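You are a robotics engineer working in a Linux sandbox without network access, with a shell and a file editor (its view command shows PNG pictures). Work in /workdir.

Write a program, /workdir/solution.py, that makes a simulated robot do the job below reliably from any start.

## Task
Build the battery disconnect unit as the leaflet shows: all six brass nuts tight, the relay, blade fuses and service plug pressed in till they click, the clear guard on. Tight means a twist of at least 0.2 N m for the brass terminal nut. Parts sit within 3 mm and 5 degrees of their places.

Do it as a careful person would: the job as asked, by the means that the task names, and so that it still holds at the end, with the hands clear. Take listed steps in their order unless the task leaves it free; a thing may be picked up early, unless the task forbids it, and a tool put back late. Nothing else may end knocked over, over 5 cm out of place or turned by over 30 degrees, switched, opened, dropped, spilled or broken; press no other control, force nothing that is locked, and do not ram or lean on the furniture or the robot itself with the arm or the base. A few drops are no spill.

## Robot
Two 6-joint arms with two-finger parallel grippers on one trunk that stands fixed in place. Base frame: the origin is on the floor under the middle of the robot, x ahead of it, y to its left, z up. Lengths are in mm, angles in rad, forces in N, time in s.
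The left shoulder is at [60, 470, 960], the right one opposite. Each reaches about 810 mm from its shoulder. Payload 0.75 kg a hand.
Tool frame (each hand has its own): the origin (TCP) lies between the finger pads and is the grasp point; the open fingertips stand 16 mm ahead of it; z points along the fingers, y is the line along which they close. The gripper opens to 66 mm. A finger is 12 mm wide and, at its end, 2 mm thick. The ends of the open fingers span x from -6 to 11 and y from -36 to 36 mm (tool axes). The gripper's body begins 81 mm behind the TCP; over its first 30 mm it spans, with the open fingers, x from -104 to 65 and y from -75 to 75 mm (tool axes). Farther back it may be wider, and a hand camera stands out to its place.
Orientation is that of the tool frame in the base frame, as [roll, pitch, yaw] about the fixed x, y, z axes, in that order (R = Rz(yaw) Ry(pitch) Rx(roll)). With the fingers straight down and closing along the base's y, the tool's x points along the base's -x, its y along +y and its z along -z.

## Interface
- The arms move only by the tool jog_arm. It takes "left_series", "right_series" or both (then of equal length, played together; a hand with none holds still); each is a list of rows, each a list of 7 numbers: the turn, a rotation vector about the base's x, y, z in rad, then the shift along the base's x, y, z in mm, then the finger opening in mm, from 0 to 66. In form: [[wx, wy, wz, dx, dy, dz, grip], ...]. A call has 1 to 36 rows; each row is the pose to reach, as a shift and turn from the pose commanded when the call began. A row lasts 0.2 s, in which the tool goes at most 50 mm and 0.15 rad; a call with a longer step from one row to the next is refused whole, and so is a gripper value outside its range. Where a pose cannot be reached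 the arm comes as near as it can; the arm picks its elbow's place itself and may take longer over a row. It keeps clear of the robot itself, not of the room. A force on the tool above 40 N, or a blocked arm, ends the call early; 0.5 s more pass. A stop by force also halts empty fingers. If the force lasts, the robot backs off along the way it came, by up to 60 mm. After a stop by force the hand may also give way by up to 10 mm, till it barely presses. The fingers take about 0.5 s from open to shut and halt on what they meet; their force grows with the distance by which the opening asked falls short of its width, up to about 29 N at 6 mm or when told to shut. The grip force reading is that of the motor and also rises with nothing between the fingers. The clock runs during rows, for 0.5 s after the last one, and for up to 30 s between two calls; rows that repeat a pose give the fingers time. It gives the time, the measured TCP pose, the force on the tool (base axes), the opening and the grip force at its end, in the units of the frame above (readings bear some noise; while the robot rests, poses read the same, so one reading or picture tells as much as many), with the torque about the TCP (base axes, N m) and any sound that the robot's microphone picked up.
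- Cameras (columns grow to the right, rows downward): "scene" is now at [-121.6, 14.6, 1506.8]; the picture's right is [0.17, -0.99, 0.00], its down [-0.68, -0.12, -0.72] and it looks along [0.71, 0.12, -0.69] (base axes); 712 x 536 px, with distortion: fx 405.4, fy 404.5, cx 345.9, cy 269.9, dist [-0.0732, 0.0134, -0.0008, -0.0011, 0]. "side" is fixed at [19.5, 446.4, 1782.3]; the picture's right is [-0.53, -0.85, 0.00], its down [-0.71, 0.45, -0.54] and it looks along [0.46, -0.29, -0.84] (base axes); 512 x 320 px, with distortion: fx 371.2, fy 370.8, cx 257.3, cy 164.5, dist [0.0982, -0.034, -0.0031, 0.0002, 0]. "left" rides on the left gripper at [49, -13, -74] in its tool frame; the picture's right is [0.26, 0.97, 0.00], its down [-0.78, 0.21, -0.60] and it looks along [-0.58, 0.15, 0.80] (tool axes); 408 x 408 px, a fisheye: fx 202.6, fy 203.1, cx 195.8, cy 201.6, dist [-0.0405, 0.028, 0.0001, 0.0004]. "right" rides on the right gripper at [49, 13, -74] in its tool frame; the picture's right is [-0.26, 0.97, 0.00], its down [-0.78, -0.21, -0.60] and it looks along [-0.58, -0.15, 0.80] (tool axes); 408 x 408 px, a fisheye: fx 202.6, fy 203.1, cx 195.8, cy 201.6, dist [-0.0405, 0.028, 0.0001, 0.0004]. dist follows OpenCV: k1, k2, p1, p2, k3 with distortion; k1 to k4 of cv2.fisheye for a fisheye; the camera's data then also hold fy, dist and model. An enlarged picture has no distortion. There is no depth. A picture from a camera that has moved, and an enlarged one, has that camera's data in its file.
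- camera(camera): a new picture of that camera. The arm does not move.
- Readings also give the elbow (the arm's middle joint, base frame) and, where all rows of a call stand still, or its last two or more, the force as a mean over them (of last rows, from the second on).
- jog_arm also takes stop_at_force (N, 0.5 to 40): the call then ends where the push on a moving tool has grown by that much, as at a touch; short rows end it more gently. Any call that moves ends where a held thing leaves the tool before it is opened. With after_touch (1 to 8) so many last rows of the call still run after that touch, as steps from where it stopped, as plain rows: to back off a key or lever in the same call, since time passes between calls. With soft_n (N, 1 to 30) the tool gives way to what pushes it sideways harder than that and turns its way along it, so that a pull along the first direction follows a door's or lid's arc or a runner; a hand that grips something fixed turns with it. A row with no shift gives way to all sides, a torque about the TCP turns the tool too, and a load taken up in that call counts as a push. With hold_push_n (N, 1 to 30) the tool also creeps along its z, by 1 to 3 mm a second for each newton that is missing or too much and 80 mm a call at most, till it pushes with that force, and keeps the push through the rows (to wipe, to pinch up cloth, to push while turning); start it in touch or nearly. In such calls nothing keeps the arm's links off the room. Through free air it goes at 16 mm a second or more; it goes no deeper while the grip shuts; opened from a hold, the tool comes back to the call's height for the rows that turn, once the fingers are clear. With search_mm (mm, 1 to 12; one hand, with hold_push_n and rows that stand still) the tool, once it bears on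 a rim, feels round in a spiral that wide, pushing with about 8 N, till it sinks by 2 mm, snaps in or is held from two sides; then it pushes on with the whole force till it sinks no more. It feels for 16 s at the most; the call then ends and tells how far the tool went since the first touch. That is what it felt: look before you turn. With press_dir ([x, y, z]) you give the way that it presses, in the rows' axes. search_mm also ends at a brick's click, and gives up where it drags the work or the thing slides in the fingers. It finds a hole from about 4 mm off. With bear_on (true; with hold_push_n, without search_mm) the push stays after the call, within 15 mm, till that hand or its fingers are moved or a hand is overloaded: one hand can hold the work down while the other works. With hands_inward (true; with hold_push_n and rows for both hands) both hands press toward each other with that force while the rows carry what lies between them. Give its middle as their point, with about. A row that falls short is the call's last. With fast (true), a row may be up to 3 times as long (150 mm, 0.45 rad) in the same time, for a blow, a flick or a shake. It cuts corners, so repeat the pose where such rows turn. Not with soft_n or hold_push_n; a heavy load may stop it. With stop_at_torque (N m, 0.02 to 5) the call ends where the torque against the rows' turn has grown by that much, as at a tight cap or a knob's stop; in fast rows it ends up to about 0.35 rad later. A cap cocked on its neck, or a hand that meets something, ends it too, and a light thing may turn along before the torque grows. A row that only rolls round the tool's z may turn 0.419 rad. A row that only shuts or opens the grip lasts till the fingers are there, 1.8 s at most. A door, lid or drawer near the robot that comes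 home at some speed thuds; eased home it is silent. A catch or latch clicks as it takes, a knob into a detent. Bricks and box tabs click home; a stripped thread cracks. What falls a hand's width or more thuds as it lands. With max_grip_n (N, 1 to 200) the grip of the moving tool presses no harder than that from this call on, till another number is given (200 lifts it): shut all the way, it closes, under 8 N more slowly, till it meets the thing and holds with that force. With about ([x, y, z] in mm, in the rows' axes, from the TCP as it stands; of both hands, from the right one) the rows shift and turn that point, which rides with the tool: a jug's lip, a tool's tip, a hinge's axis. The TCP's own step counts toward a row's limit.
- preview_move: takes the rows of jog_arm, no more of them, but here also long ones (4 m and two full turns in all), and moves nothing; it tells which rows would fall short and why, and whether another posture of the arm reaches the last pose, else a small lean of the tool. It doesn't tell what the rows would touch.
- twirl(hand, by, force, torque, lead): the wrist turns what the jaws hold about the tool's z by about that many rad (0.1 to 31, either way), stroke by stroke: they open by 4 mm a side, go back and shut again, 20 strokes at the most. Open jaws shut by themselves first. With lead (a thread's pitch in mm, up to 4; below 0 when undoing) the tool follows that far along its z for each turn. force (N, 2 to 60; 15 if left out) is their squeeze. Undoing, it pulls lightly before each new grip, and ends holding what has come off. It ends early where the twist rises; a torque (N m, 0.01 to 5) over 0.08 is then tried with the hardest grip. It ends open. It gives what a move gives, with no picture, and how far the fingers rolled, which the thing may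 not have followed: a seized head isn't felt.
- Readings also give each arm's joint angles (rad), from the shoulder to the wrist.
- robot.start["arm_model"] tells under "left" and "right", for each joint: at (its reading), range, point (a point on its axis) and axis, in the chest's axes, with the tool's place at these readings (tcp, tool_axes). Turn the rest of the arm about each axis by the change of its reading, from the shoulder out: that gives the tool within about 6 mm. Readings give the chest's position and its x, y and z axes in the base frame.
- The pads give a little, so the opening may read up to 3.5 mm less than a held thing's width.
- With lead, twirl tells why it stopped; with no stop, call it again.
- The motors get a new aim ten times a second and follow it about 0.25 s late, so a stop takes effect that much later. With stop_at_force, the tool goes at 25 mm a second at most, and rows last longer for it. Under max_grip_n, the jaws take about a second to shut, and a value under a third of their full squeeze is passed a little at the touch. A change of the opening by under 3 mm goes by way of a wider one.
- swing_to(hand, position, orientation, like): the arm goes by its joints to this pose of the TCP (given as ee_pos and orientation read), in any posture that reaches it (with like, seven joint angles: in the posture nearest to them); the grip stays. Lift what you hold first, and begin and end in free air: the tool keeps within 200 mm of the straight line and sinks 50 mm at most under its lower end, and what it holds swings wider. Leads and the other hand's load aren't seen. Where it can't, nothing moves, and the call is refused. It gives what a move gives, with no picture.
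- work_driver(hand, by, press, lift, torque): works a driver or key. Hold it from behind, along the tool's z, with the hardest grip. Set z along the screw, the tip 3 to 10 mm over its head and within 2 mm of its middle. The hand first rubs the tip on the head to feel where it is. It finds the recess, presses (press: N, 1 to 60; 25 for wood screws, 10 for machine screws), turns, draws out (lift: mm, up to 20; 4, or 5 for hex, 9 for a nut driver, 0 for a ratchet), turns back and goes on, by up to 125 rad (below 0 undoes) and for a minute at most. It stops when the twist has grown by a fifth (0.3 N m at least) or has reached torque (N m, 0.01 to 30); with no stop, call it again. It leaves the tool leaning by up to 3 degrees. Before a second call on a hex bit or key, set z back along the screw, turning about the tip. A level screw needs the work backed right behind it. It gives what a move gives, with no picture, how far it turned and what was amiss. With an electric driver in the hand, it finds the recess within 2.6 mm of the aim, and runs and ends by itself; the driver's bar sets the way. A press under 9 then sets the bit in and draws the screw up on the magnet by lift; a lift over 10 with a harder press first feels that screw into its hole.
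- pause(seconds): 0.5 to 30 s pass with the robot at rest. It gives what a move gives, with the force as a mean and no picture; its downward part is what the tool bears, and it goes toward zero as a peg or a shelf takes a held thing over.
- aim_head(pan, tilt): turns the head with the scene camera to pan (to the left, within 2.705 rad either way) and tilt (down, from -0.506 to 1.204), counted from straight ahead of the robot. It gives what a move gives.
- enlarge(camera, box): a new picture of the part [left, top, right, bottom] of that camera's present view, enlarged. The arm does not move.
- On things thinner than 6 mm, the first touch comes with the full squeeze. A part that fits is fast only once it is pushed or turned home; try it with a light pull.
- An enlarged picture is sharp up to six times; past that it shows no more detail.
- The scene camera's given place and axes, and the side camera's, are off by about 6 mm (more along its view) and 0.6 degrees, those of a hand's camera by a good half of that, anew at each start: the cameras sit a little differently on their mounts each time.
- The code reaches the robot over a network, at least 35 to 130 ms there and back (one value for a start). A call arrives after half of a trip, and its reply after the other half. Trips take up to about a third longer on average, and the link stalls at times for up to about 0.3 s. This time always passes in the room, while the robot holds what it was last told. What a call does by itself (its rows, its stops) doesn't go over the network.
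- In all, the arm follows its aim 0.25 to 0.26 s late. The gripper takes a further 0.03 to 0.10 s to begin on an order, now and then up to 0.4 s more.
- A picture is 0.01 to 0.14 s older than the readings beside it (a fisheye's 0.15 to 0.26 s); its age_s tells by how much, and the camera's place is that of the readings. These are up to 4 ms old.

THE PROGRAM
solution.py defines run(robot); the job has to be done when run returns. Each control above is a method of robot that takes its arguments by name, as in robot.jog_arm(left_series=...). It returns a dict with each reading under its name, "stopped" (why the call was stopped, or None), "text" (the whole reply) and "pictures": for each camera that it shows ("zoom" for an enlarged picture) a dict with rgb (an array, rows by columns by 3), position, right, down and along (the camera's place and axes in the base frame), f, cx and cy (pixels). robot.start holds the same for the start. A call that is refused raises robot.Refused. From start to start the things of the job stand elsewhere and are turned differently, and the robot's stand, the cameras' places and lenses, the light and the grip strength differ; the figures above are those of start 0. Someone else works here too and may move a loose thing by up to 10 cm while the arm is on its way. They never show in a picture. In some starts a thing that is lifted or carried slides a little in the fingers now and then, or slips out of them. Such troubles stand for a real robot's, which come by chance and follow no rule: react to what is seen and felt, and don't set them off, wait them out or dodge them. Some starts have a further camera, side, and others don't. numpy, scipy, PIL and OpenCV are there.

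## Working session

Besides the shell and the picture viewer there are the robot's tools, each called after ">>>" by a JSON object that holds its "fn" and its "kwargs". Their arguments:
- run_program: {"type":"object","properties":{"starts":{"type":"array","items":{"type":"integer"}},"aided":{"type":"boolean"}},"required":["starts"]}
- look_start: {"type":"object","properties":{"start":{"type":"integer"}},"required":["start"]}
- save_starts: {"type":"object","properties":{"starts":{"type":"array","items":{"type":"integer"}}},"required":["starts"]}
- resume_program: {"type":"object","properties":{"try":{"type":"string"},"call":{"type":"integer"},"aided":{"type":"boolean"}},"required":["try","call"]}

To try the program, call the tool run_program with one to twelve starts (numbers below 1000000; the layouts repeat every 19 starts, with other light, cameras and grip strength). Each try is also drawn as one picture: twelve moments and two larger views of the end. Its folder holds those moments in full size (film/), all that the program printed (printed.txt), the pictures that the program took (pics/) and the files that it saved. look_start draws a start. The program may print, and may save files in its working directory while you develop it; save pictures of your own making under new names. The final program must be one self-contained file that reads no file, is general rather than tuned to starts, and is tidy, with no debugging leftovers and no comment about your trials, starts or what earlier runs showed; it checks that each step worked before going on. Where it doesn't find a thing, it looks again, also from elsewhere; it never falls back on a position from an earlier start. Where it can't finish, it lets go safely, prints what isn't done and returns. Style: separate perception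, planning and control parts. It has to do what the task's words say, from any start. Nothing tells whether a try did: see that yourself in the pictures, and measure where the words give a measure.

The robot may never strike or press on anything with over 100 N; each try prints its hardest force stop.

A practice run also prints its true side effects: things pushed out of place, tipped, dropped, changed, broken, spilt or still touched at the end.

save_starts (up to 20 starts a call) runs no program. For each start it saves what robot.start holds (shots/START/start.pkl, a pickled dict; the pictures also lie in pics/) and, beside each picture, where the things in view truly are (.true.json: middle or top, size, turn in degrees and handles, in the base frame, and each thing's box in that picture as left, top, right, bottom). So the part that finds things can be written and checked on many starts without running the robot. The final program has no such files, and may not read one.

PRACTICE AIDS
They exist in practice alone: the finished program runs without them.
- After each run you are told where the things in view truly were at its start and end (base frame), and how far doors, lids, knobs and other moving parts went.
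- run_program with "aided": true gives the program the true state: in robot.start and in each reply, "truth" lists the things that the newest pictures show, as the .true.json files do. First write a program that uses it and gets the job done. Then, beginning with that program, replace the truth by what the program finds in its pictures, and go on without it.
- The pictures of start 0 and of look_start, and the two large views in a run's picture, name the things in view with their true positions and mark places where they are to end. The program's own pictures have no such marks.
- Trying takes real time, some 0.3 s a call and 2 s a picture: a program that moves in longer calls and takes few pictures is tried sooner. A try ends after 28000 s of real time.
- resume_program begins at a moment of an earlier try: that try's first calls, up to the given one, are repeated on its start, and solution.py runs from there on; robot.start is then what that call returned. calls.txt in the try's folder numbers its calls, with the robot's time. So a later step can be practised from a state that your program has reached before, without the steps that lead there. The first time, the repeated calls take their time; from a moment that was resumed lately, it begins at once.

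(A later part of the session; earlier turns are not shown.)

>>> {"fn": "run_program", "kwargs": {"starts": [4,6,3,12,1,2,5,7]}}

```text
start 4: the program ran to its end; ended at 2011 s after 1236 calls; force stops 0; side effects: none; picture: runs/031_start4/film.png
truly, at the start (base frame, mm): disconnect unit chassis middle [492.0, -28.0, 778.0], turned -90.0 degrees; contactor middle [603.0, -262.0, 773.0], turned -90.0 degrees; contactor middle [705.0, -361.0, 765.0], turned -53.0 degrees; main fuse middle [528.0, -262.0, 764.0], turned -90.0 degrees; current sensor middle [361.0, -455.0, 759.0], turned -179.0 degrees; barrier plate middle [469.0, 280.0, 780.0], turned -90.0 degrees; precharge resistor middle [351.0, -80.0, 749.0], turned 98.0 degrees; clear touch guard middle [656.0, 312.0, 795.0], turned 156.0 degrees; brass terminal nut middle [310.0, 168.0, 749.0], turned 11.0 degrees; brass terminal nut middle [426.0, 182.0, 756.0], turned 160.0 degrees; brass terminal nut middle [294.0, 246.0, 748.0], turned 121.0 degrees; brass terminal nut middle [319.0, 16.0, 748.0], turned 157.0 degrees; brass terminal nut middle [301.0, 335.0, 752.0], turned 92.0 degrees; brass terminal nut middle [523.0, 172.0, 756.0], turned -82.0 degrees; precharge relay middle [373.0, -295.0, 763.0], turned 52.0 degrees; yellow blade fuse middle [532.0, -494.0, 744.0], turned 129.0 degrees
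truly, at the end (base frame, mm): disconnect unit chassis middle [384.0, -29.0, 778.0], turned -89.0 degrees; contactor middle [385.0, -76.0, 781.0], turned -89.0 degrees; contactor middle [456.0, -76.0, 781.0], turned 91.0 degrees; main fuse middle [456.0, 19.0, 805.0], turned -89.0 degrees; current sensor middle [383.0, 19.0, 808.0], turned 90.0 degrees; barrier plate middle [416.0, -28.0, 788.0], turned -92.0 degrees; precharge resistor middle [309.0, 63.0, 765.0], turned 91.0 degrees; clear touch guard middle [489.0, 235.0, 795.0], turned 0.0 degrees; brass terminal nut middle [385.0, -124.0, 811.0], turned 54.0 degrees; brass terminal nut middle [455.0, 67.0, 814.0], turned 53.0 degrees; brass terminal nut middle [384.0, -29.0, 814.0], turned -140.0 degrees; brass terminal nut middle [457.0, -123.0, 811.0], turned 33.0 degrees; brass terminal nut middle [383.0, 66.0, 814.0], turned 76.0 degrees; brass terminal nut middle [456.0, -28.0, 814.0], turned 171.0 degrees; precharge relay middle [310.0, -3.0, 780.0], turned -89.0 degrees; yellow blade fuse middle [310.0, -43.0, 777.0], turned -89.0 degrees

start 6: the program ran to its end; ended at 1691 s after 980 calls; force stops 0; side effects: none; picture: runs/031_start6/film.png
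truly, at the start (base frame, mm): disconnect unit chassis middle [499.0, 23.0, 778.0], turned -94.0 degrees; contactor middle [603.0, -212.0, 773.0], turned -90.0 degrees; contactor middle [646.0, -371.0, 773.0], turned 105.0 degrees; main fuse middle [528.0, -212.0, 764.0], turned -90.0 degrees; current sensor middle [528.0, -348.0, 768.0], turned -90.0 degrees; barrier plate middle [469.0, 330.0, 780.0], turned -90.0 degrees; precharge resistor middle [381.0, -473.0, 749.0], turned 73.0 degrees; clear touch guard middle [627.0, 395.0, 794.0], turned -107.0 degrees; brass terminal nut middle [423.0, 211.0, 756.0], turned 89.0 degrees; brass terminal nut middle [405.0, 264.0, 756.0], turned -102.0 degrees; brass terminal nut middle [313.0, 220.0, 749.0], turned 1.0 degrees; brass terminal nut middle [299.0, 432.0, 748.0], turned 57.0 degrees; brass terminal nut middle [429.0, 340.0, 756.0], turned -108.0 degrees; brass terminal nut middle [341.0, 13.0, 748.0], turned -129.0 degrees; precharge relay middle [372.0, -310.0, 766.0], turned 173.0 degrees; yellow blade fuse middle [434.0, -195.0, 752.0], turned -20.0 degrees
truly, at the end (base frame, mm): disconnect unit chassis middle [393.0, 22.0, 778.0], turned -95.0 degrees; contactor middle [389.0, -26.0, 781.0], turned -95.0 degrees; contactor middle [460.0, -32.0, 781.0], turned 85.0 degrees; main fuse middle [469.0, 63.0, 805.0], turned -94.0 degrees; current sensor middle [396.0, 69.0, 808.0], turned -95.0 degrees; barrier plate middle [429.0, 19.0, 788.0], turned 85.0 degrees; precharge resistor middle [381.0, -473.0, 749.0], turned 73.0 degrees; clear touch guard middle [627.0, 395.0, 794.0], turned -107.0 degrees; brass terminal nut middle [465.0, 16.0, 814.0], turned -30.0 degrees; brass terminal nut middle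 [393.0, 22.0, 814.0], turned 0.0 degrees; brass terminal nut middle [385.0, -72.0, 811.0], turned -105.0 degrees; brass terminal nut middle [401.0, 117.0, 814.0], turned -176.0 degrees; brass terminal nut middle [473.0, 111.0, 814.0], turned 151.0 degrees; brass terminal nut middle [457.0, -78.0, 811.0], turned 176.0 degrees; precharge relay middle [372.0, -310.0, 766.0], turned 173.0 degrees; yellow blade fuse middle [434.0, -195.0, 752.0], turned -20.0 degrees

start 3: the program ran to its end; ended at 638 s after 451 calls; force stops 0; side effects: none; picture: runs/031_start3/film.png
truly, at the start (base frame, mm): disconnect unit chassis middle [503.0, -25.0, 778.0], turned -90.0 degrees; contactor middle [531.0, -545.0, 765.0], turned 8.0 degrees; contactor middle [619.0, -373.0, 773.0], turned -65.0 degrees; main fuse middle [561.0, -238.0, 761.0], turned 20.0 degrees; current sensor middle [497.0, -373.0, 761.0], turned -70.0 degrees; barrier plate middle [469.0, 280.0, 780.0], turned -90.0 degrees; precharge resistor middle [303.0, -146.0, 749.0], turned -61.0 degrees; clear touch guard middle [604.0, 347.0, 794.0], turned 94.0 degrees; brass terminal nut middle [598.0, 146.0, 756.0], turned 90.0 degrees; brass terminal nut middle [397.0, 416.0, 756.0], turned 45.0 degrees; brass terminal nut middle [323.0, 75.0, 748.0], turned -105.0 degrees; brass terminal nut middle [313.0, 446.0, 748.0], turned 29.0 degrees; brass terminal nut middle [327.0, 298.0, 756.0], turned -26.0 degrees; brass terminal nut middle [312.0, 246.0, 749.0], turned 100.0 degrees; precharge relay middle [357.0, -39.0, 758.0], turned -113.0 degrees; yellow blade fuse middle [416.0, -489.0, 747.0], turned -93.0 degrees
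truly, at the end (base frame, mm): disconnect unit chassis middle [384.0, -27.0, 778.0], turned -89.0 degrees; contactor middle [385.0, -74.0, 781.0], turned 91.0 degrees; contactor middle [457.0, -74.0, 781.0], turned 91.0 degrees; main fuse middle [456.0, 23.0, 805.0], turned 91.0 degrees; current sensor middle [383.0, 20.0, 808.0], turned 91.0 degrees; barrier plate middle [438.0, 233.0, 758.0], turned 53.0 degrees; precharge resistor middle [409.0, -565.0, 749.0], turned -166.0 degrees; clear touch guard middle [604.0, 347.0, 794.0], turned 94.0 degrees; brass terminal nut middle [598.0, 146.0, 756.0], turned 90.0 degrees; brass terminal nut middle [397.0, 416.0, 756.0], turned 45.0 degrees; brass terminal nut middle [448.0, -243.0, 756.0], turned 149.0 degrees; brass terminal nut middle [313.0, 446.0, 748.0], turned 29.0 degrees; brass terminal nut middle [327.0, 298.0, 756.0], turned -26.0 degrees; brass terminal nut middle [312.0, 246.0, 749.0], turned 100.0 degrees; precharge relay middle [348.0, -525.0, 758.0], turned -54.0 degrees; yellow blade fuse middle [416.0, -489.0, 747.0], turned -90.0 degrees

start 12: the program ran to its end; ended at 938 s after 663 calls; force stops 0; side effects: none; picture: runs/031_start12/film.png
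truly, at the start (base frame, mm): disconnect unit chassis middle [503.0, 75.0, 778.0], turned -90.0 degrees; contactor middle [570.0, -128.0, 773.0], turned 13.0 degrees; contactor middle [579.0, -351.0, 773.0], turned -63.0 degrees; main fuse middle [701.0, -247.0, 753.0], turned 176.0 degrees; current sensor middle [311.0, -190.0, 756.0], turned -84.0 degrees; barrier plate middle [469.0, 380.0, 780.0], turned -90.0 degrees; precharge resistor middle [393.0, -398.0, 753.0], turned -127.0 degrees; clear touch guard middle [598.0, 462.0, 795.0], turned 77.0 degrees; brass terminal nut middle [410.0, 359.0, 756.0], turned 86.0 degrees; brass terminal nut middle [357.0, 444.0, 756.0], turned -34.0 degrees; brass terminal nut middle [447.0, 530.0, 749.0], turned -109.0 degrees; brass terminal nut middle [333.0, 498.0, 756.0], turned -135.0 degrees; brass terminal nut middle [294.0, 372.0, 748.0], turned -75.0 degrees; brass terminal nut middle [353.0, 181.0, 748.0], turned 47.0 degrees; precharge relay middle [305.0, -286.0, 758.0], turned 167.0 degrees; yellow blade fuse middle [478.0, -413.0, 744.0], turned 54.0 degrees
truly, at the end (base frame, mm): disconnect unit chassis middle [386.0, 76.0, 778.0], turned -91.0 degrees; contactor middle [385.0, 28.0, 781.0], turned 90.0 degrees; contactor middle [457.0, 28.0, 781.0], turned -91.0 degrees; main fuse middle [458.0, 123.0, 805.0], turned -90.0 degrees; current sensor middle [386.0, 123.0, 808.0], turned 90.0 degrees; barrier plate middle [422.0, 76.0, 788.0], turned -91.0 degrees; precharge resistor middle [312.0, 169.0, 765.0], turned -91.0 degrees; clear touch guard middle [422.0, 76.0, 803.0], turned -91.0 degrees; brass terminal nut middle [410.0, 359.0, 756.0], turned 86.0 degrees; brass terminal nut middle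 [357.0, 444.0, 756.0], turned -34.0 degrees; brass terminal nut middle [447.0, 530.0, 749.0], turned -109.0 degrees; brass terminal nut middle [333.0, 498.0, 756.0], turned -135.0 degrees; brass terminal nut middle [294.0, 372.0, 748.0], turned -75.0 degrees; brass terminal nut middle [388.0, 295.0, 756.0], turned 61.0 degrees; precharge relay middle [311.0, 103.0, 780.0], turned 89.0 degrees; yellow blade fuse middle [311.0, 63.0, 777.0], turned -91.0 degrees

start 1: the program ran to its end; ended at 1084 s after 820 calls; force stops 0; side effects: none; picture: runs/031_start1/film.png
truly, at the start (base frame, mm): disconnect unit chassis middle [553.0, 25.0, 778.0], turned -90.0 degrees; contactor middle [676.0, -234.0, 773.0], turned 5.0 degrees; contactor middle [719.0, -348.0, 770.0], turned -47.0 degrees; main fuse middle [578.0, -212.0, 764.0], turned -90.0 degrees; current sensor middle [551.0, -433.0, 756.0], turned -21.0 degrees; barrier plate middle [519.0, 330.0, 780.0], turned -90.0 degrees; precharge resistor middle [376.0, -33.0, 749.0], turned -5.0 degrees; clear touch guard middle [626.0, 330.0, 795.0], turned -90.0 degrees; brass terminal nut middle [388.0, 321.0, 756.0], turned -89.0 degrees; brass terminal nut middle [407.0, 451.0, 756.0], turned -44.0 degrees; brass terminal nut middle [404.0, 45.0, 748.0], turned 108.0 degrees; brass terminal nut middle [469.0, 211.0, 756.0], turned -11.0 degrees; brass terminal nut middle [374.0, 124.0, 748.0], turned 178.0 degrees; brass terminal nut middle [342.0, 177.0, 748.0], turned -172.0 degrees; precharge relay middle [363.0, -357.0, 758.0], turned 112.0 degrees; yellow blade fuse middle [521.0, -185.0, 752.0], turned -170.0 degrees
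truly, at the end (base frame, mm): disconnect unit chassis middle [434.0, 25.0, 778.0], turned -90.0 degrees; contactor middle [434.0, -23.0, 781.0], turned -90.0 degrees; contactor middle [506.0, -23.0, 781.0], turned 90.0 degrees; main fuse middle [506.0, 73.0, 805.0], turned -90.0 degrees; current sensor middle [434.0, 73.0, 808.0], turned -90.0 degrees; barrier plate middle [470.0, 26.0, 788.0], turned -90.0 degrees; precharge resistor middle [359.0, 117.0, 765.0], turned -90.0 degrees; clear touch guard middle [468.0, 25.0, 808.0], turned -89.0 degrees; brass terminal nut middle [388.0, 321.0, 756.0], turned -89.0 degrees; brass terminal nut middle [407.0, 451.0, 756.0], turned -44.0 degrees; brass terminal nut middle [457.0, 285.0, 756.0], turned -165.0 degrees; brass terminal nut middle [469.0, 211.0, 756.0], turned -11.0 degrees; brass terminal nut middle [418.0, 245.0, 756.0], turned 151.0 degrees; brass terminal nut middle [435.0, 366.0, 756.0], turned -180.0 degrees; precharge relay middle [360.0, 51.0, 780.0], turned -90.0 degrees; yellow blade fuse middle [360.0, 11.0, 777.0], turned -90.0 degrees

start 2: the program ran to its end; ended at 849 s after 712 calls; force stops 0; side effects: none; picture: runs/031_start2/film.png
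truly, at the start (base frame, mm): disconnect unit chassis middle [510.0, 15.0, 778.0], turned -92.0 degrees; contactor middle [603.0, -212.0, 773.0], turned -90.0 degrees; contactor middle [616.0, -401.0, 773.0], turned 73.0 degrees; main fuse middle [702.0, -281.0, 753.0], turned 160.0 degrees; current sensor middle [528.0, -348.0, 768.0], turned -90.0 degrees; barrier plate middle [469.0, 330.0, 780.0], turned -90.0 degrees; precharge resistor middle [441.0, -486.0, 749.0], turned -177.0 degrees; clear touch guard middle [576.0, 330.0, 795.0], turned -90.0 degrees; brass terminal nut middle [437.0, 485.0, 752.0], turned 175.0 degrees; brass terminal nut middle [346.0, 329.0, 756.0], turned -54.0 degrees; brass terminal nut middle [298.0, 158.0, 748.0], turned 90.0 degrees; brass terminal nut middle [358.0, 441.0, 756.0], turned -45.0 degrees; brass terminal nut middle [307.0, 264.0, 748.0], turned -117.0 degrees; brass terminal nut middle [341.0, 57.0, 748.0], turned 94.0 degrees; precharge relay middle [345.0, -315.0, 766.0], turned -125.0 degrees; yellow blade fuse middle [364.0, -411.0, 752.0], turned -99.0 degrees
truly, at the end (base frame, mm): disconnect unit chassis middle [388.0, 16.0, 778.0], turned -92.0 degrees; contactor middle [386.0, -33.0, 781.0], turned -92.0 degrees; contactor middle [458.0, -35.0, 781.0], turned 88.0 degrees; main fuse middle [462.0, 61.0, 805.0], turned -92.0 degrees; current sensor middle [390.0, 62.0, 808.0], turned 88.0 degrees; barrier plate middle [424.0, 14.0, 788.0], turned -92.0 degrees; precharge resistor middle [316.0, 110.0, 765.0], turned 87.0 degrees; clear touch guard middle [425.0, 14.0, 803.0], turned -92.0 degrees; brass terminal nut middle [437.0, 485.0, 752.0], turned 175.0 degrees; brass terminal nut middle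 [346.0, 329.0, 756.0], turned -54.0 degrees; brass terminal nut middle [387.0, 245.0, 756.0], turned 45.0 degrees; brass terminal nut middle [358.0, 441.0, 756.0], turned -45.0 degrees; brass terminal nut middle [307.0, 264.0, 748.0], turned -117.0 degrees; brass terminal nut middle [448.0, -195.0, 756.0], turned 120.0 degrees; precharge relay middle [314.0, 44.0, 780.0], turned 88.0 degrees; yellow blade fuse middle [313.0, 4.0, 777.0], turned -92.0 degrees

start 5: the program ran to its end; ended at 1511 s after 1266 calls; force stops 2, the hardest at 40 N; side effects: none; picture: runs/031_start5/film.png
truly, at the start (base frame, mm): disconnect unit chassis middle [553.0, -25.0, 778.0], turned -90.0 degrees; contactor middle [578.0, -536.0, 765.0], turned -145.0 degrees; contactor middle [653.0, -398.0, 773.0], turned -90.0 degrees; main fuse middle [741.0, -410.0, 753.0], turned -84.0 degrees; current sensor middle [398.0, -468.0, 759.0], turned -31.0 degrees; barrier plate middle [519.0, 280.0, 780.0], turned -90.0 degrees; precharge resistor middle [384.0, 20.0, 749.0], turned 146.0 degrees; clear touch guard middle [689.0, 342.0, 795.0], turned -6.0 degrees; brass terminal nut middle [362.0, 287.0, 749.0], turned 106.0 degrees; brass terminal nut middle [356.0, 87.0, 748.0], turned -146.0 degrees; brass terminal nut middle [376.0, 435.0, 752.0], turned 27.0 degrees; brass terminal nut middle [330.0, 160.0, 748.0], turned -45.0 degrees; brass terminal nut middle [467.0, 153.0, 756.0], turned 146.0 degrees; brass terminal nut middle [616.0, 224.0, 756.0], turned 64.0 degrees; precharge relay middle [651.0, -293.0, 766.0], turned -157.0 degrees; yellow blade fuse middle [546.0, -245.0, 752.0], turned -133.0 degrees
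truly, at the end (base frame, mm): disconnect unit chassis middle [435.0, -25.0, 778.0], turned -90.0 degrees; contactor middle [435.0, -73.0, 781.0], turned -90.0 degrees; contactor middle [507.0, -72.0, 781.0], turned -90.0 degrees; main fuse middle [507.0, 23.0, 805.0], turned 90.0 degrees; current sensor middle [434.0, 22.0, 808.0], turned -90.0 degrees; barrier plate middle [471.0, -24.0, 788.0], turned -90.0 degrees; precharge resistor middle [360.0, 66.0, 765.0], turned 90.0 degrees; clear touch guard middle [537.0, 316.0, 795.0], turned -1.0 degrees; brass terminal nut middle [362.0, 287.0, 749.0], turned 106.0 degrees; brass terminal nut middle [438.0, 214.0, 756.0], turned -15.0 degrees; brass terminal nut middle [376.0, 435.0, 752.0], turned 27.0 degrees; brass terminal nut middle [330.0, 160.0, 748.0], turned -45.0 degrees; brass terminal nut middle [479.0, -546.0, 748.0], turned -120.0 degrees; brass terminal nut middle [616.0, 224.0, 756.0], turned 64.0 degrees; precharge relay middle [360.0, 1.0, 780.0], turned -90.0 degrees; yellow blade fuse middle [360.0, -39.0, 777.0], turned -89.0 degrees

start 7: the program ran to its end; ended at 974 s after 713 calls; force stops 0; side effects: none; picture: runs/031_start7/film.png
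truly, at the start (base frame, mm): disconnect unit chassis middle [498.0, 76.0, 778.0], turned -90.0 degrees; contactor middle [603.0, -162.0, 773.0], turned -90.0 degrees; contactor middle [444.0, -358.0, 773.0], turned -76.0 degrees; main fuse middle [633.0, -361.0, 761.0], turned 18.0 degrees; current sensor middle [669.0, -226.0, 755.0], turned -97.0 degrees; barrier plate middle [469.0, 380.0, 780.0], turned -90.0 degrees; precharge resistor middle [342.0, 108.0, 749.0], turned 75.0 degrees; clear touch guard middle [576.0, 380.0, 795.0], turned -90.0 degrees; brass terminal nut middle [329.0, 183.0, 748.0], turned 71.0 degrees; brass terminal nut middle [293.0, 348.0, 748.0], turned 146.0 degrees; brass terminal nut middle [351.0, 320.0, 756.0], turned 117.0 degrees; brass terminal nut middle [389.0, 542.0, 752.0], turned 7.0 degrees; brass terminal nut middle [356.0, 256.0, 756.0], turned -75.0 degrees; brass terminal nut middle [338.0, 416.0, 756.0], turned 61.0 degrees; precharge relay middle [351.0, -12.0, 758.0], turned 72.0 degrees; yellow blade fuse middle [580.0, -252.0, 752.0], turned 170.0 degrees
truly, at the end (base frame, mm): disconnect unit chassis middle [386.0, 76.0, 778.0], turned -90.0 degrees; contactor middle [457.0, 29.0, 781.0], turned -90.0 degrees; contactor middle [386.0, 29.0, 781.0], turned 90.0 degrees; main fuse middle [458.0, 124.0, 805.0], turned 90.0 degrees; current sensor middle [386.0, 125.0, 808.0], turned -90.0 degrees; barrier plate middle [422.0, 76.0, 788.0], turned -90.0 degrees; precharge resistor middle [311.0, 168.0, 765.0], turned -90.0 degrees; clear touch guard middle [422.0, 76.0, 803.0], turned -90.0 degrees; brass terminal nut middle [408.0, 355.0, 756.0], turned 76.0 degrees; brass terminal nut middle [293.0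, 348.0, 748.0], turned 146.0 degrees; brass terminal nut middle [351.0, 320.0, 756.0], turned 117.0 degrees; brass terminal nut middle [389.0, 542.0, 752.0], turned 7.0 degrees; brass terminal nut middle [356.0, 256.0, 756.0], turned -75.0 degrees; brass terminal nut middle [338.0, 416.0, 756.0], turned 61.0 degrees; precharge relay middle [311.0, 102.0, 780.0], turned 90.0 degrees; yellow blade fuse middle [311.0, 63.0, 777.0], turned 91.0 degrees
```

```bash
cd /workdir; cat > tmp/lg.sh <<'E'
#!/bin/bash
# usage: lg.sh RUN [starts]  -> troubles with their step
r=$1; shift
for d in $(if [ $# -gt 0 ]; then for s in $@; do echo runs/${r}_start$s; done; else ls -d runs/${r}_start*; fi); do echo "## $d"; awk '/\] ==/{step=$0; shown=0} /^Trouble|^Giving|^Not done|^The disc|^rss|CRASH|Error|did not fit|   ! .*(limit|left the|thud|block|crack)/{ if(!shown){print step; shown=1}; getline nx; if ($0 ~ /^Trouble/) print "  ",substr($0,10,90),substr(nx,1,index(nx,"]")); else {print "  ",substr($0,1,130); if (nx ~ /^Trouble|^Not done|^rss/) print "  ",substr(nx,1,130)} }' $d/printed.txt; done
E
chmod +x tmp/lg.sh; tmp/lg.sh 031
```

```text
## runs/031_start1
[167 289s c38 f18] == back contactor
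   the right hand did not get to where it was sent. [174 302s c39 f20]
   the contactor is not where it was. [194 324s c42 f24]
   [226 358s c46 f33] did not fit
   the right hand did not get to where it was sent. [240 390s c47 f36]
   the right hand did not get to where it was sent. [280 442s c49 f44]
      ! 313 jog_arm None stopped in row 8 (right hand): the held thing left the tool; the commanded pose is now the measured one
   Trouble: the contactor slipped from the right hand.
[646 907s c74 f126] == guard
   the left hand did not get to where it was sent. [655 924s c74 f128]
   the left hand did not get to where it was sent. [686 961s c77 f134]
   the guard slipped from the left hand. [712 986s c80 f138]
   the guard does not sit in its place. [753 1021s c83 f146]
   the left hand did not get to where it was sent. [783 1047s c86 f152]
   the right hand did not get to where it was sent. [816 1075s c89 f159]
   Giving up: the step failed again and again.
   Not done: guard, service plug.
   rss 394 cpu 89
## runs/031_start12
[80 125s c26 f0] == chassis
   the main fuse slipped from the right hand. [119 183s c33 f9]
[282 423s c51 f35] == front contactor
   the contactor is not where it was. [285 429s c51 f37]
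[613 854s c72 f107] == service plug
   The disconnect unit is built.
   rss 413 cpu 75
## runs/031_start2
[309 430s c48 f49] == relay
   the relay did not go in. [352 507s c49 f58]
[545 723s c61 f100] == service plug
   the service plug does not sit in its place. [571 758s c62 f106]
   the service plug is not where it was. [598 772s c65 f110]
   the service plug is not where it was. [625 788s c68 f114]
   the service plug is not where it was. [652 804s c71 f118]
   the service plug is not where it was. [679 822s c74 f122]
   the service plug is not where it was. [709 841s c77 f127]
   Giving up: the step failed again and again.
   Not done: service plug.
   rss 415 cpu 77
## runs/031_start3
[220 361s c44 f30] == main fuse
   the main fuse is not where it was. [224 364s c45 f32]
[279 429s c49 f44] == current sensor
      ! 289 jog_arm None stopped in row 21 (right hand): the held thing left the tool; the commanded pose is now the measured one
   Trouble: the current sensor slipped from the right hand.
[329 480s c53 f55] == barrier plate
   the left hand did not get to where it was sent. [343 502s c54 f59]
   the barrier plate is not where it was. [374 544s c59 f68]
   the barrier plate is not where it was. [394 566s c62 f73]
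   the barrier plate is not where it was. [412 586s c63 f77]
   the barrier plate is not where it was. [430 607s c66 f81]
   the barrier plate is not where it was. [448 628s c68 f85]
   Giving up: the step failed again and again.
   Not done: barrier plate, relay, resistor, yellow blade fuse, green blade fuse, blue blade fuse, guard, service plug.
   rss 401 cpu 69
## runs/031_start4
[751 1332s c60 f87] == front right nut tight
      ! 797 jog_arm None stopped in row 36 (right hand): the held thing left the tool; the commanded pose is now the measured one
[1025 1751s c76 f139] == guard
   the left hand did not get to where it was sent. [1042 1779s c78 f143]
   the left hand did not get to where it was sent. [1082 1831s c81 f151]
   the left hand did not get to where it was sent. [1122 1874s c85 f159]
   the left hand did not get to where it was sent. [1163 1928s c90 f167]
   the guard is not where it was. [1191 1954s c93 f173]
   the left hand did not get to where it was sent. [1225 1990s c96 f179]
   Giving up: the step failed again and again.
   Not done: guard, service plug.
   rss 415 cpu 97
## runs/031_start5
[256 456s c44 f38] == main fuse
      ! 268 jog_arm None stopped in row 5 (right hand): the force on the tool passed its limit at 40 N (the readings are from after t
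[432 723s c54 f79] == green blade fuse
   the green blade fuse is not where it was. [436 731s c55 f81]
[501 812s c59 f95] == guard
   the guard is not where it was. [506 823s c59 f97]
   the left hand did not get to where it was sent. [537 858s c62 f103]
   there is no way to get the guard into its place. [727 1033s c75 f148]
   there is no way to get the guard into its place. [905 1189s c87 f191]
   there is no way to get the guard into its place. [1081 1344s c100 f234]
   there is no way to get the guard into its place. [1263 1505s c112 f277]
   Giving up: the step failed again and again.
   Not done: guard, service plug.
   rss 396 cpu 112
## runs/031_start6
[725 1340s c52 f72] == front right nut
   [744 1365s c55 f79] did not fit
   the nut slipped from the left hand. [750 1379s c55 f80]
[854 1563s c59 f90] == barrier plate
   the barrier plate does not sit in its place. [882 1604s c61 f96]
   the barrier plate is not where it was. [901 1620s c63 f100]
   the barrier plate is not where it was. [920 1635s c65 f104]
   the barrier plate is not where it was. [939 1650s c67 f108]
   the barrier plate is not where it was. [958 1665s c69 f112]
   the barrier plate is not where it was. [977 1681s c72 f116]
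   Giving up: the step failed again and again.
   Not done: barrier plate, relay, resistor, yellow blade fuse, green blade fuse, blue blade fuse, guard, service plug.
   rss 386 cpu 72
## runs/031_start7
[75 125s c25 f0] == chassis
   the relay is not where it was. [94 148s c28 f5]
   the relay is not where it was. [115 170s c33 f9]
[419 582s c62 f76] == yellow blade fuse
   [436 616s c63 f81] did not fit
[591 839s c75 f117] == service plug
   the service plug does not sit in its place. [615 885s c76 f123]
   the service plug is not where it was. [634 901s c79 f127]
   the service plug is not where it was. [653 917s c82 f131]
   the service plug is not where it was. [672 933s c84 f135]
   the service plug is not where it was. [691 950s c87 f139]
   the service plug is not where it was. [710 965s c89 f143]
   Giving up: the step failed again and again.
   Not done: service plug.
   rss 411 cpu 89
```

```bash
cd /workdir
awk '/== back left nut$/,/== relay/' runs/031_start4/printed.txt | grep -v "held q\|aim \|plan \|at grasp" | cut -c1-130 | head -120
```

```text
[246 368s c46 f35] == back left nut
   chassis q 0.60 [ 0.02 -0.01 -0.01]
[251 378s c47 f37] take nut left off 0.7 1.3 tilt 15 up 0.0
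   enter 0 9.8 [ 0.83  0.06  7.67 -0.08  0.07 -0.13] [ 5.8 -5.5 13.1]
   left q 0.66 [-0.66  0.41  0.54 -0.29  0.17  2.49]
[268 397s c48 f41] seated back left nut True [ 0.15 -0.8   8.53 -0.3  -0.09  2.38] []
[268 397s c48 f41] == back left nut tight
   left q 0.61 [ 1.18 -0.28 -0.03 -0.56 -1.86 -0.24]
[272 406s c48 f42] strokes left 45 tilt 0 [ 0.68 -0.24  7.83]
   stroke True 329/330 24.1 24.1 False [ 8.4 -8.7  0.1] [-0.32 -0.09 -2.82]
   stroke True 329/330 25.8 25.7 False [-0.2  0.7 -0.6] [-0.64  0.02 -0.66]
   stroke True 329/330 25.8 25.5 False [ 19.3 -20.    2.7] [ 0.52 -0.47 -0.49]
   stroke True 329/330 24.3 24.2 False [ 9.  -9.9  1. ] [-0.08 -0.13 -0.53]
   stroke True 329/330 25.7 25.6 False [ 6.5 -7.6  0.9] [-0.83  0.13 -3.12]
   stroke False 254/255 24.2 24.1 False [ 21.9 -22.8  -0.5] [-1.29 -0.65 -0.82]
   stroke False 222/255 25.8 23.9 True [ 0.5  0.1 -2.4] [-0.54  0.81 -0.25]
   stroke False 1/255 24.4 24.3 True [ 8.5 -8.4  0.1] [-0.6   0.61  0.09]
   left q 0.53 [-0.2   0.24 -1.07  0.18 -0.19 -8.26]
[330 517s c48 f43] screwed 7.0 turns 2 True [ 0.48  0.   -1.07]
[330 517s c48 f43] == back middle nut
   chassis q 0.58 [ 0.11  0.1  -0.06]
[335 529s c49 f45] take nut left off 0.9 4.3 tilt 23 up 3.0
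   enter 0 9.8 [ 0.42 -0.18  8.14  0.19 -0.12 -0.22] [-4.1  3.1  9.4]
   left q 0.46 [-0.71  0.2   0.42 -1.86 -0.13  5.78]
[352 548s c49 f50] seated back middle nut True [ 0.18 -0.96  8.76  0.33 -1.95  5.59] []
[352 548s c49 f50] == back middle nut tight
   left q 0.56 [ 0.41 -0.62 -1.05  0.41  0.14 -0.64]
[356 563s c50 f51] strokes right 14 tilt 10 [ 0.35 -0.8   7.05]
   stroke False 2/98 24.8 25.1 True [ 8.7  9.6 -0.3] [-0.31 -1.47  0.98]
   stroke False 1/98 24.6 25.0 True [ 9.5 10.9 -1.3] [-0.64 -0.12 -0.81]
   left q 0.42 [-0.02 -0.19 -0.78 -0.31 -0.52 -4.35]
[473 840s c50 f52] screwed 7.3 turns 2 True [ 0.32 -0.99 -0.78]
[473 840s c50 f52] == back right nut
   chassis q 0.59 [-0.46 -0.27 -0.11]
[477 845s c51 f54] take nut right off 1.1 0.7 tilt 7 up 0.0
   enter 0 9.8 [ 0.96  0.2   7.14  0.22 -0.2  -0.11] [ 3.3  0.5 11.4]
   left q 0.64 [-0.04  1.06  0.47  1.03 -0.48 -5.81]
[493 865s c52 f58] seated back right nut True [-0.06  0.08  7.7   0.67  0.66 -5.93] []
[493 865s c52 f58] == back right nut tight
   left q 0.59 [ 0.44 -0.27 -0.06 -0.17 -0.14 -0.11]
[497 876s c52 f59] strokes right 46 tilt 0 [0.66 0.15 8.01]
   stroke True 337/338 24.2 24.2 False [9.2 8.8 0.4] [ 0.08  0.92 -1.18]
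   stroke True 337/338 26.2 26.2 False [5.9 5.1 0.4] [-0.39  0.4  -0.82]
   stroke True 337/338 24.2 24.1 False [-5.4 -3.6 -0.5] [-0.71  0.02 -0.44]
   stroke True 337/338 26.0 26.0 False [-11.8 -10.2  -1.4] [-0.16  0.64  0.71]
   stroke True 336/338 24.1 24.1 False [0.2 1.  0. ] [-0.17  0.33 -0.01]
   stroke False 254/255 24.0 24.0 False [ 3.9  3.  -4.3] [-0.82 -0.17 -1.03]
   stroke False 153/255 25.9 24.2 True [3.  1.5 0.3] [-0.35 -0.04 -0.1 ]
   stroke False 20/255 26.0 24.4 True [-9.3 -8.4  0.1] [0.66 0.17 0.82]
   left q 0.59 [ 0.2  -0.29  0.67 -1.17 -0.3   7.3 ]
[550 981s c52 f60] screwed 7.1 turns 2 True [ 0.85 -0.14  0.67]
[550 981s c52 f60] == front left nut
   chassis q 0.59 [ 0.02 -0.08 -0.02]
[555 991s c54 f62] take nut left off 0.9 0.5 tilt 15 up 0.0
   left q 0.51 [ 0.88  0.78 -0.73 -2.05  3.45 -0.17]
[569 1010s c54 f66] take nut left off 0.9 2.5 tilt 56 up 2.0
   enter 0 9.8 [ 1.52  2.33  8.84  0.64 -0.61  0.12] [ 5.8 -2.6  9.6]
   enter 1 9.8 [-0.36  0.7   7.54  0.39 -0.31 -0.39] [ 1.7 -0.2 10.9]
   left q 0.57 [ 0.45  0.35  0.98  0.65 -1.31 -3.75]
[590 1034s c55 f70] seated front left nut True [-0.8   1.15  8.62  1.7   0.32 -4.14] []
[590 1034s c55 f70] == front left nut tight
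   left q 0.54 [ 0.29 -0.67 -0.11 -0.65 -0.68  0.31]
[593 1038s c55 f71] strokes left 46 tilt 0 [ 1.46 -0.31  7.57]
   stroke True 336/338 25.5 25.6 False [-1.9  3.2 -1.9] [ 1.57 -1.03 -1.68]
   stroke True 337/338 24.2 24.1 False [ 4.6 -5.3  0.2] [ 0.43 -0.79 -1.66]
   stroke True 337/338 25.9 25.9 False [-1.6  0.7  0.2] [-0.38  0.22 -1.58]
   stroke True 337/338 24.2 24.2 False [ 6.1 -7.8  1. ] [ 0.96 -0.72 -0.54]
   stroke True 329/330 26.0 26.0 False [-0.4  0.3 -0.4] [ 0.03  0.02 -1.64]
   stroke False 254/255 25.6 24.3 False [ 11.  -16.   -0.7] [-0.82 -0.44 -0.54]
   stroke False 253/255 25.7 25.7 False [ 14.4 -20.   -0.3] [ 0.46  0.92 -1.16]
   stroke False 18/255 25.6 24.2 True [-7.2  9.9 -0.1] [ 0.27 -1.19  0.4 ]
   stroke False 22/255 25.8 24.6 True [-7.6  7.3  0.2] [-0.21  0.38  0.44]
   left q 0.46 [ 0.03  0.34 -1.97 -0.5   0.95 -9.22]
[652 1151s c56 f72] screwed 7.5 turns 2 True [ 1.49  0.02 -1.97]
[652 1151s c56 f72] == front middle nut
   chassis q 0.58 [ 0.72  0.32 -0.32]
[656 1156s c56 f74] take nut left off 0.4 3.0 tilt 23 up 0.0
   enter 0 9.8 [-0.29 -0.17  7.75  0.1  -0.22  0.04] [-8.3 11.   6.2]
   left q 0.52 [-0.01 -0.75 -1.27 -0.28 -1.08  0.86]
[675 1178s c57 f79] seated front middle nut True [ 0.33 -0.23  6.68  1.1  -0.43  0.88] []
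[675 1178s c57 f79] == front middle nut tight
   left q 0.52 [ 1.03  1.19  1.32  0.61  0.03 -0.08]
[679 1192s c58 f80] strokes right 46 tilt 0 [1.01 0.68 7.7 ]
   stroke True 337/338 24.4 24.1 False [-4.7 -3.7 -1.5] [-0.77  0.1  -2.52]
   stroke True 337/338 25.9 25.9 False [0.8 1.8 0. ] [-0.91 -0.46 -0.83]
   stroke True 337/338 24.0 24.0 False [ -9.  -10.7  -3.2] [-0.24  1.16 -0.19]
   stroke True 336/338 25.9 25.9 False [-6.1 -7.  -2.2] [-0.25  1.26 -1.82]
   stroke True 337/338 24.2 24.2 False [-8.  -8.   0.4] [-0.63  0.43  0.75]
   stroke False 254/255 26.1 26.1 False [15.6 23.1 -1. ] [-0.88 -0.42 -1.07]
   stroke False 246/255 24.0 24.0 True [-13.3 -17.4  -1.8] [-1.98 -0.14 -0.68]
   stroke False 29/255 25.7 24.1 True [-5.  -6.3  0. ] [ 0.38 -0.02  0.09]
   left q 0.56 [ 0.22 -0.22  0.8  -0.23 -0.4   7.31]
[727 1294s c58 f81] screwed 6.8 turns 2 True [1.23 0.46 0.8 ]
[727 1294s c58 f81] == front right nut
   chassis q 0.61 [ 0.05  0.09 -0.02]
[732 1310s c59 f83] take nut left off 1.3 0.6 tilt 38 up 0.0
   enter 0 9.8 [-0.86 -0.61  6.98 -0.19  0.26 -0.18] [-1.2  3.4 10.1]
   left q 0.60 [ 0.66 -1.27  0.43 -1.06 -0.81  5.93]
[751 1332s c60 f87] seated front right nut True [ 0.05 -0.04  7.55  0.53 -0.58  5.76] []
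[751 1332s c60 f87] == front right nut tight
   left q 0.55 [ 0.42  0.8   1.33  0.84 -0.51  1.85]
[755 1344s c60 f88] strokes right 46 tilt 0 [0.68 0.83 8.05]
   stroke True 337/338 25.7 25.4 False [-0.9 -0.8 -4.3] [ 0.94  2.14 -1.66]
   stroke True 337/338 24.3 24.3 False [-2.5 -2.3 -0.6] [ 0.09  0.38 -0.97]
   stroke True 337/338 26.1 26.1 False [-2.6 -2.7 -0.1] [ 0.    0.19 -0.3 ]
   stroke True 337/338 24.5 24.0 False [ 3.5  4.1 -0.3] [-0.31 -0.04 -0.83]
   stroke True 337/338 25.8 25.8 False [-0.2  0.7 -0.5] [-0.08  0.5   0.24]
   stroke False 254/255 25.3 25.2 False [12.1 12.8 -0.5] [-0.7  -0.8  -0.75]
   ! 797 jog_arm None stopped in row 36 (right hand): the held thing left the tool; the commanded pose is now the measured one
   stroke False 249/255 26.0 0.0 True [-4.4 -5.2 -4. ] [ 15.02 -12.     2.24]
   stroke False 8/255 24.6 24.2 True [ 0.8  1.3 -0.7] [1.06 0.74 1.1 ]
   left q 0.46 [-0.87 -0.4   0.67  1.24 -0.38 -1.44]
[807 1456s c60 f89] screwed 7.2 turns 2 True [-0.18  0.43  0.67]
[807 1456s c60 f89] == barrier plate
   chassis q 0.60 [-0.5  -0.09 -0.19]
[812 1467s c61 f91] take barrier plate left off 1.6 0.8 tilt 30 up 0.0
   enter 0 25.6 [-0.69 -0.24 18.57  0.53  0.17 -0.  ] [ 3.5 -3.9  5.9]
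   press 2 [ 0.45  0.95  0.31  0.41 -0.16  0.23] [ 8.  -7.6 13.6] []
   left q 0.76 [-0.52  0.12 -0.21  0.35  0.32 -0.08]
[832 1489s c62 f95] seated barrier plate True [0.77 0.47 0.3  0.33 0.06 0.  ] []
```

```bash
cd /workdir; grep -h "at grasp" runs/031_start*/printed.txt | awk '{print $NF}' | cut -c1-2 | sort | uniq -c | tr '\n' ';'; echo; awk '/== guard/,/Not done/' runs/031_start4/printed.txt | cut -c1-130 | head -32; echo; awk '/== guard/,/Not done/' runs/031_start1/printed.txt | cut -c1-130 | head -70
```

```text
      7 20;     15 21;     24 25;     25 26;     20 28;     23 29;     39 32;     44 33;
[1025 1751s c76 f139] == guard
   chassis q 0.55 [0.   0.01 0.  ]
[1026 1751s c76 f140] plan 1.5 (True, 'left')
[1030 1761s c77 f141] take guard left off 1.6 0.2 tilt 27 up 0.0
   at grasp [-0.18  0.4  -0.69  0.17  0.09  0.19] width 17.7 16 26.3
   held q 0.52 [-0.69 -0.19 -0.01 -0.08  0.07  0.2 ]
   held q 0.46 [ 0.15  0.18 -0.13 -0.08  0.16  0.03]
Trouble: the left hand did not get to where it was sent.
[1042 1779s c78 f143] trouble
   held q 0.46 [ 0.11 -0.13  0.09  0.05 -0.09 -0.12]
   left q 0.45 [-1.14 -0.82  0.46 -0.28  0.46 -0.04]
   chassis q 0.57 [-0.04  0.01 -0.  ]
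   chassis q 0.56 [ 0.04 -0.02  0.  ]
[1069 1809s c81 f148] plan 1.7 (True, 'left')
[1072 1815s c81 f149] take guard left off 0.4 0.0 tilt 30 up 0.0
   at grasp [ 0.27  0.22 -0.43 -0.18 -0.18 -0.04] width 17.6 16 26.2
   held q 0.46 [-0.57  0.28  0.1  -0.14 -0.2  -0.02]
   held q 0.45 [-0.22 -0.12 -0.08 -0.08 -0.09  0.04]
Trouble: the left hand did not get to where it was sent.
[1082 1831s c81 f151] trouble
   held q 0.47 [0.28 0.09 0.14 0.05 0.08 0.  ]
   left q 0.44 [-0.63 -0.13  0.52  0.18  0.15  0.09]
   chassis q 0.57 [-0.04  0.01 -0.  ]
   chassis q 0.56 [ 0.04 -0.01  0.  ]
[1107 1848s c84 f156] plan 2.1 (True, 'left')
[1110 1854s c84 f157] take guard left off 0.7 0.1 tilt 22 up 0.0
   at grasp [-0.43 -0.16 -1.05 -0.1  -0.11 -0.13] width 17.5 16 26.1
   held q 0.45 [-0.24 -0.39 -0.23  0.22 -0.09 -0.17]
   held q 0.45 [ 0.9   0.51  0.52 -0.2   0.64  0.05]
Trouble: the left hand did not get to where it was sent.
[1122 1874s c85 f159] trouble
   held q 0.46 [ 0.55 -0.    0.23 -0.07  0.28 -0.12]

[646 907s c74 f126] == guard
   chassis q 0.56 [0.01 0.01 0.  ]
[647 907s c74 f127] plan 5.0 (True, 'left')
[651 918s c74 f128] take guard left off 0.8 0.2 tilt 37 up 0.0
Trouble: the left hand did not get to where it was sent.
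[655 924s c74 f128] trouble
   chassis q 0.56 [ 0.01 -0.01  0.  ]
   chassis q 0.57 [-0.01  0.01  0.  ]
[671 935s c76 f131] plan 5.1 (True, 'left')
[674 943s c77 f132] take guard left off 0.2 0.1 tilt 37 up 0.0
   at grasp [ 0.8   1.13  0.61  0.16 -0.18 -0.17] width 17.5 16 29.4
   held q 0.48 [ 0.16 -0.42 -0.08  0.07  0.04 -0.41]
   held q 0.42 [ 0.04 -0.08 -0.06  0.06  0.05 -0.01]
Trouble: the left hand did not get to where it was sent.
[686 961s c77 f134] trouble
   chassis q 0.50 [ 0. -0. -0.]
   shows guard 0.05
   gone: guard
   chassis q 0.51 [-0.01  0.    0.  ]
[703 971s c79 f137] plan 2.1 (True, 'left')
[706 978s c80 f138] take guard left off 0.5 0.1 tilt 37 up 0.0
   at grasp [-1.38 -0.36  0.24  0.05  0.05 -0.19] width 17.8 16 28.4
Trouble: the guard slipped from the left hand.
[712 986s c80 f138] trouble
   chassis q 0.50 [ 0.02 -0.01  0.  ]
   shows guard 0.03
   gone: guard
   chassis q 0.51 [-0.01  0.   -0.  ]
[728 994s c82 f141] plan 2.5 (True, 'left')
[731 1002s c82 f142] take guard left off 0.5 0.1 tilt 37 up 0.0
   at grasp [-0.38  0.21 -0.34  0.27  0.07 -0.23] width 17.5 16 28.9
   held q 0.44 [ 0.53 -0.35  1.04  0.25  0.85  0.16]
   held q 0.43 [-0.04 -0.12  0.07  0.08 -0.01  0.05]
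   aim [-0.24  0.18 -0.66 -0.09 -0.23 -0.14] [ 0.22  0.15 -0.64]
   enter 0 9.8 [-0.87  0.26  5.73  0.21  0.09 -0.21] [ 4.7 -3.9  6.5]
   press 2 [ 1.19  1.13  5.64  0.37 -0.51 -0.21] [ 1.5 -2.1 12.3] []
   left q 0.43 [-0.53  4.13  0.27  2.95  0.3  -0.  ]
[753 1021s c83 f146] seated guard True [-2.84  0.71  5.73  0.07  2.44 -0.23] []
Trouble: the guard does not sit in its place.
[753 1021s c83 f146] trouble
   chassis q 0.50 [ 0. -0. -0.]
   chassis q 0.50 [-0.01  0.   -0.  ]
[769 1029s c85 f149] plan 2.3 (True, 'left')
[772 1036s c86 f150] take guard left off 0.2 0.2 tilt 35 up 0.0
   at grasp [-0.78  0.65 -0.72  0.15  0.04 -0.19] width 17.5 16 29.4
   held q 0.44 [-0.22  0.19 -0.01 -0.19 -0.03 -0.09]
   held q 0.43 [-0.02 -0.06  0.09 -0.01  0.01  0.1 ]
Trouble: the left hand did not get to where it was sent.
[783 1047s c86 f152] trouble
   chassis q 0.51 [ 0.02 -0.   -0.  ]
   chassis q 0.51 [-0.01  0.01  0.  ]
[800 1056s c88 f155] plan 3.3 (True, 'right')
[803 1063s c88 f156] take guard right off 13.2 5.0 tilt 41 up 0.0
[803 1063s c88 f156] plan 3.4 (True, 'right')
[806 1065s c89 f157] take guard right off 0.4 0.1 tilt 41 up 0.0
   at grasp [-0.87  0.11 -0.6  -0.01 -0.15  0.15] width 17.8 16 29.3
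   held q 0.46 [-0.31 -0.19  0.17 -0.05  0.16  0.11]
   held q 0.45 [-0.08  0.19 -0.12 -0.09 -0.06 -0.17]
Trouble: the right hand did not get to where it was sent.
[816 1075s c89 f159] trouble
Giving up: the step failed again and again.
Not done: guard, service plug.
```

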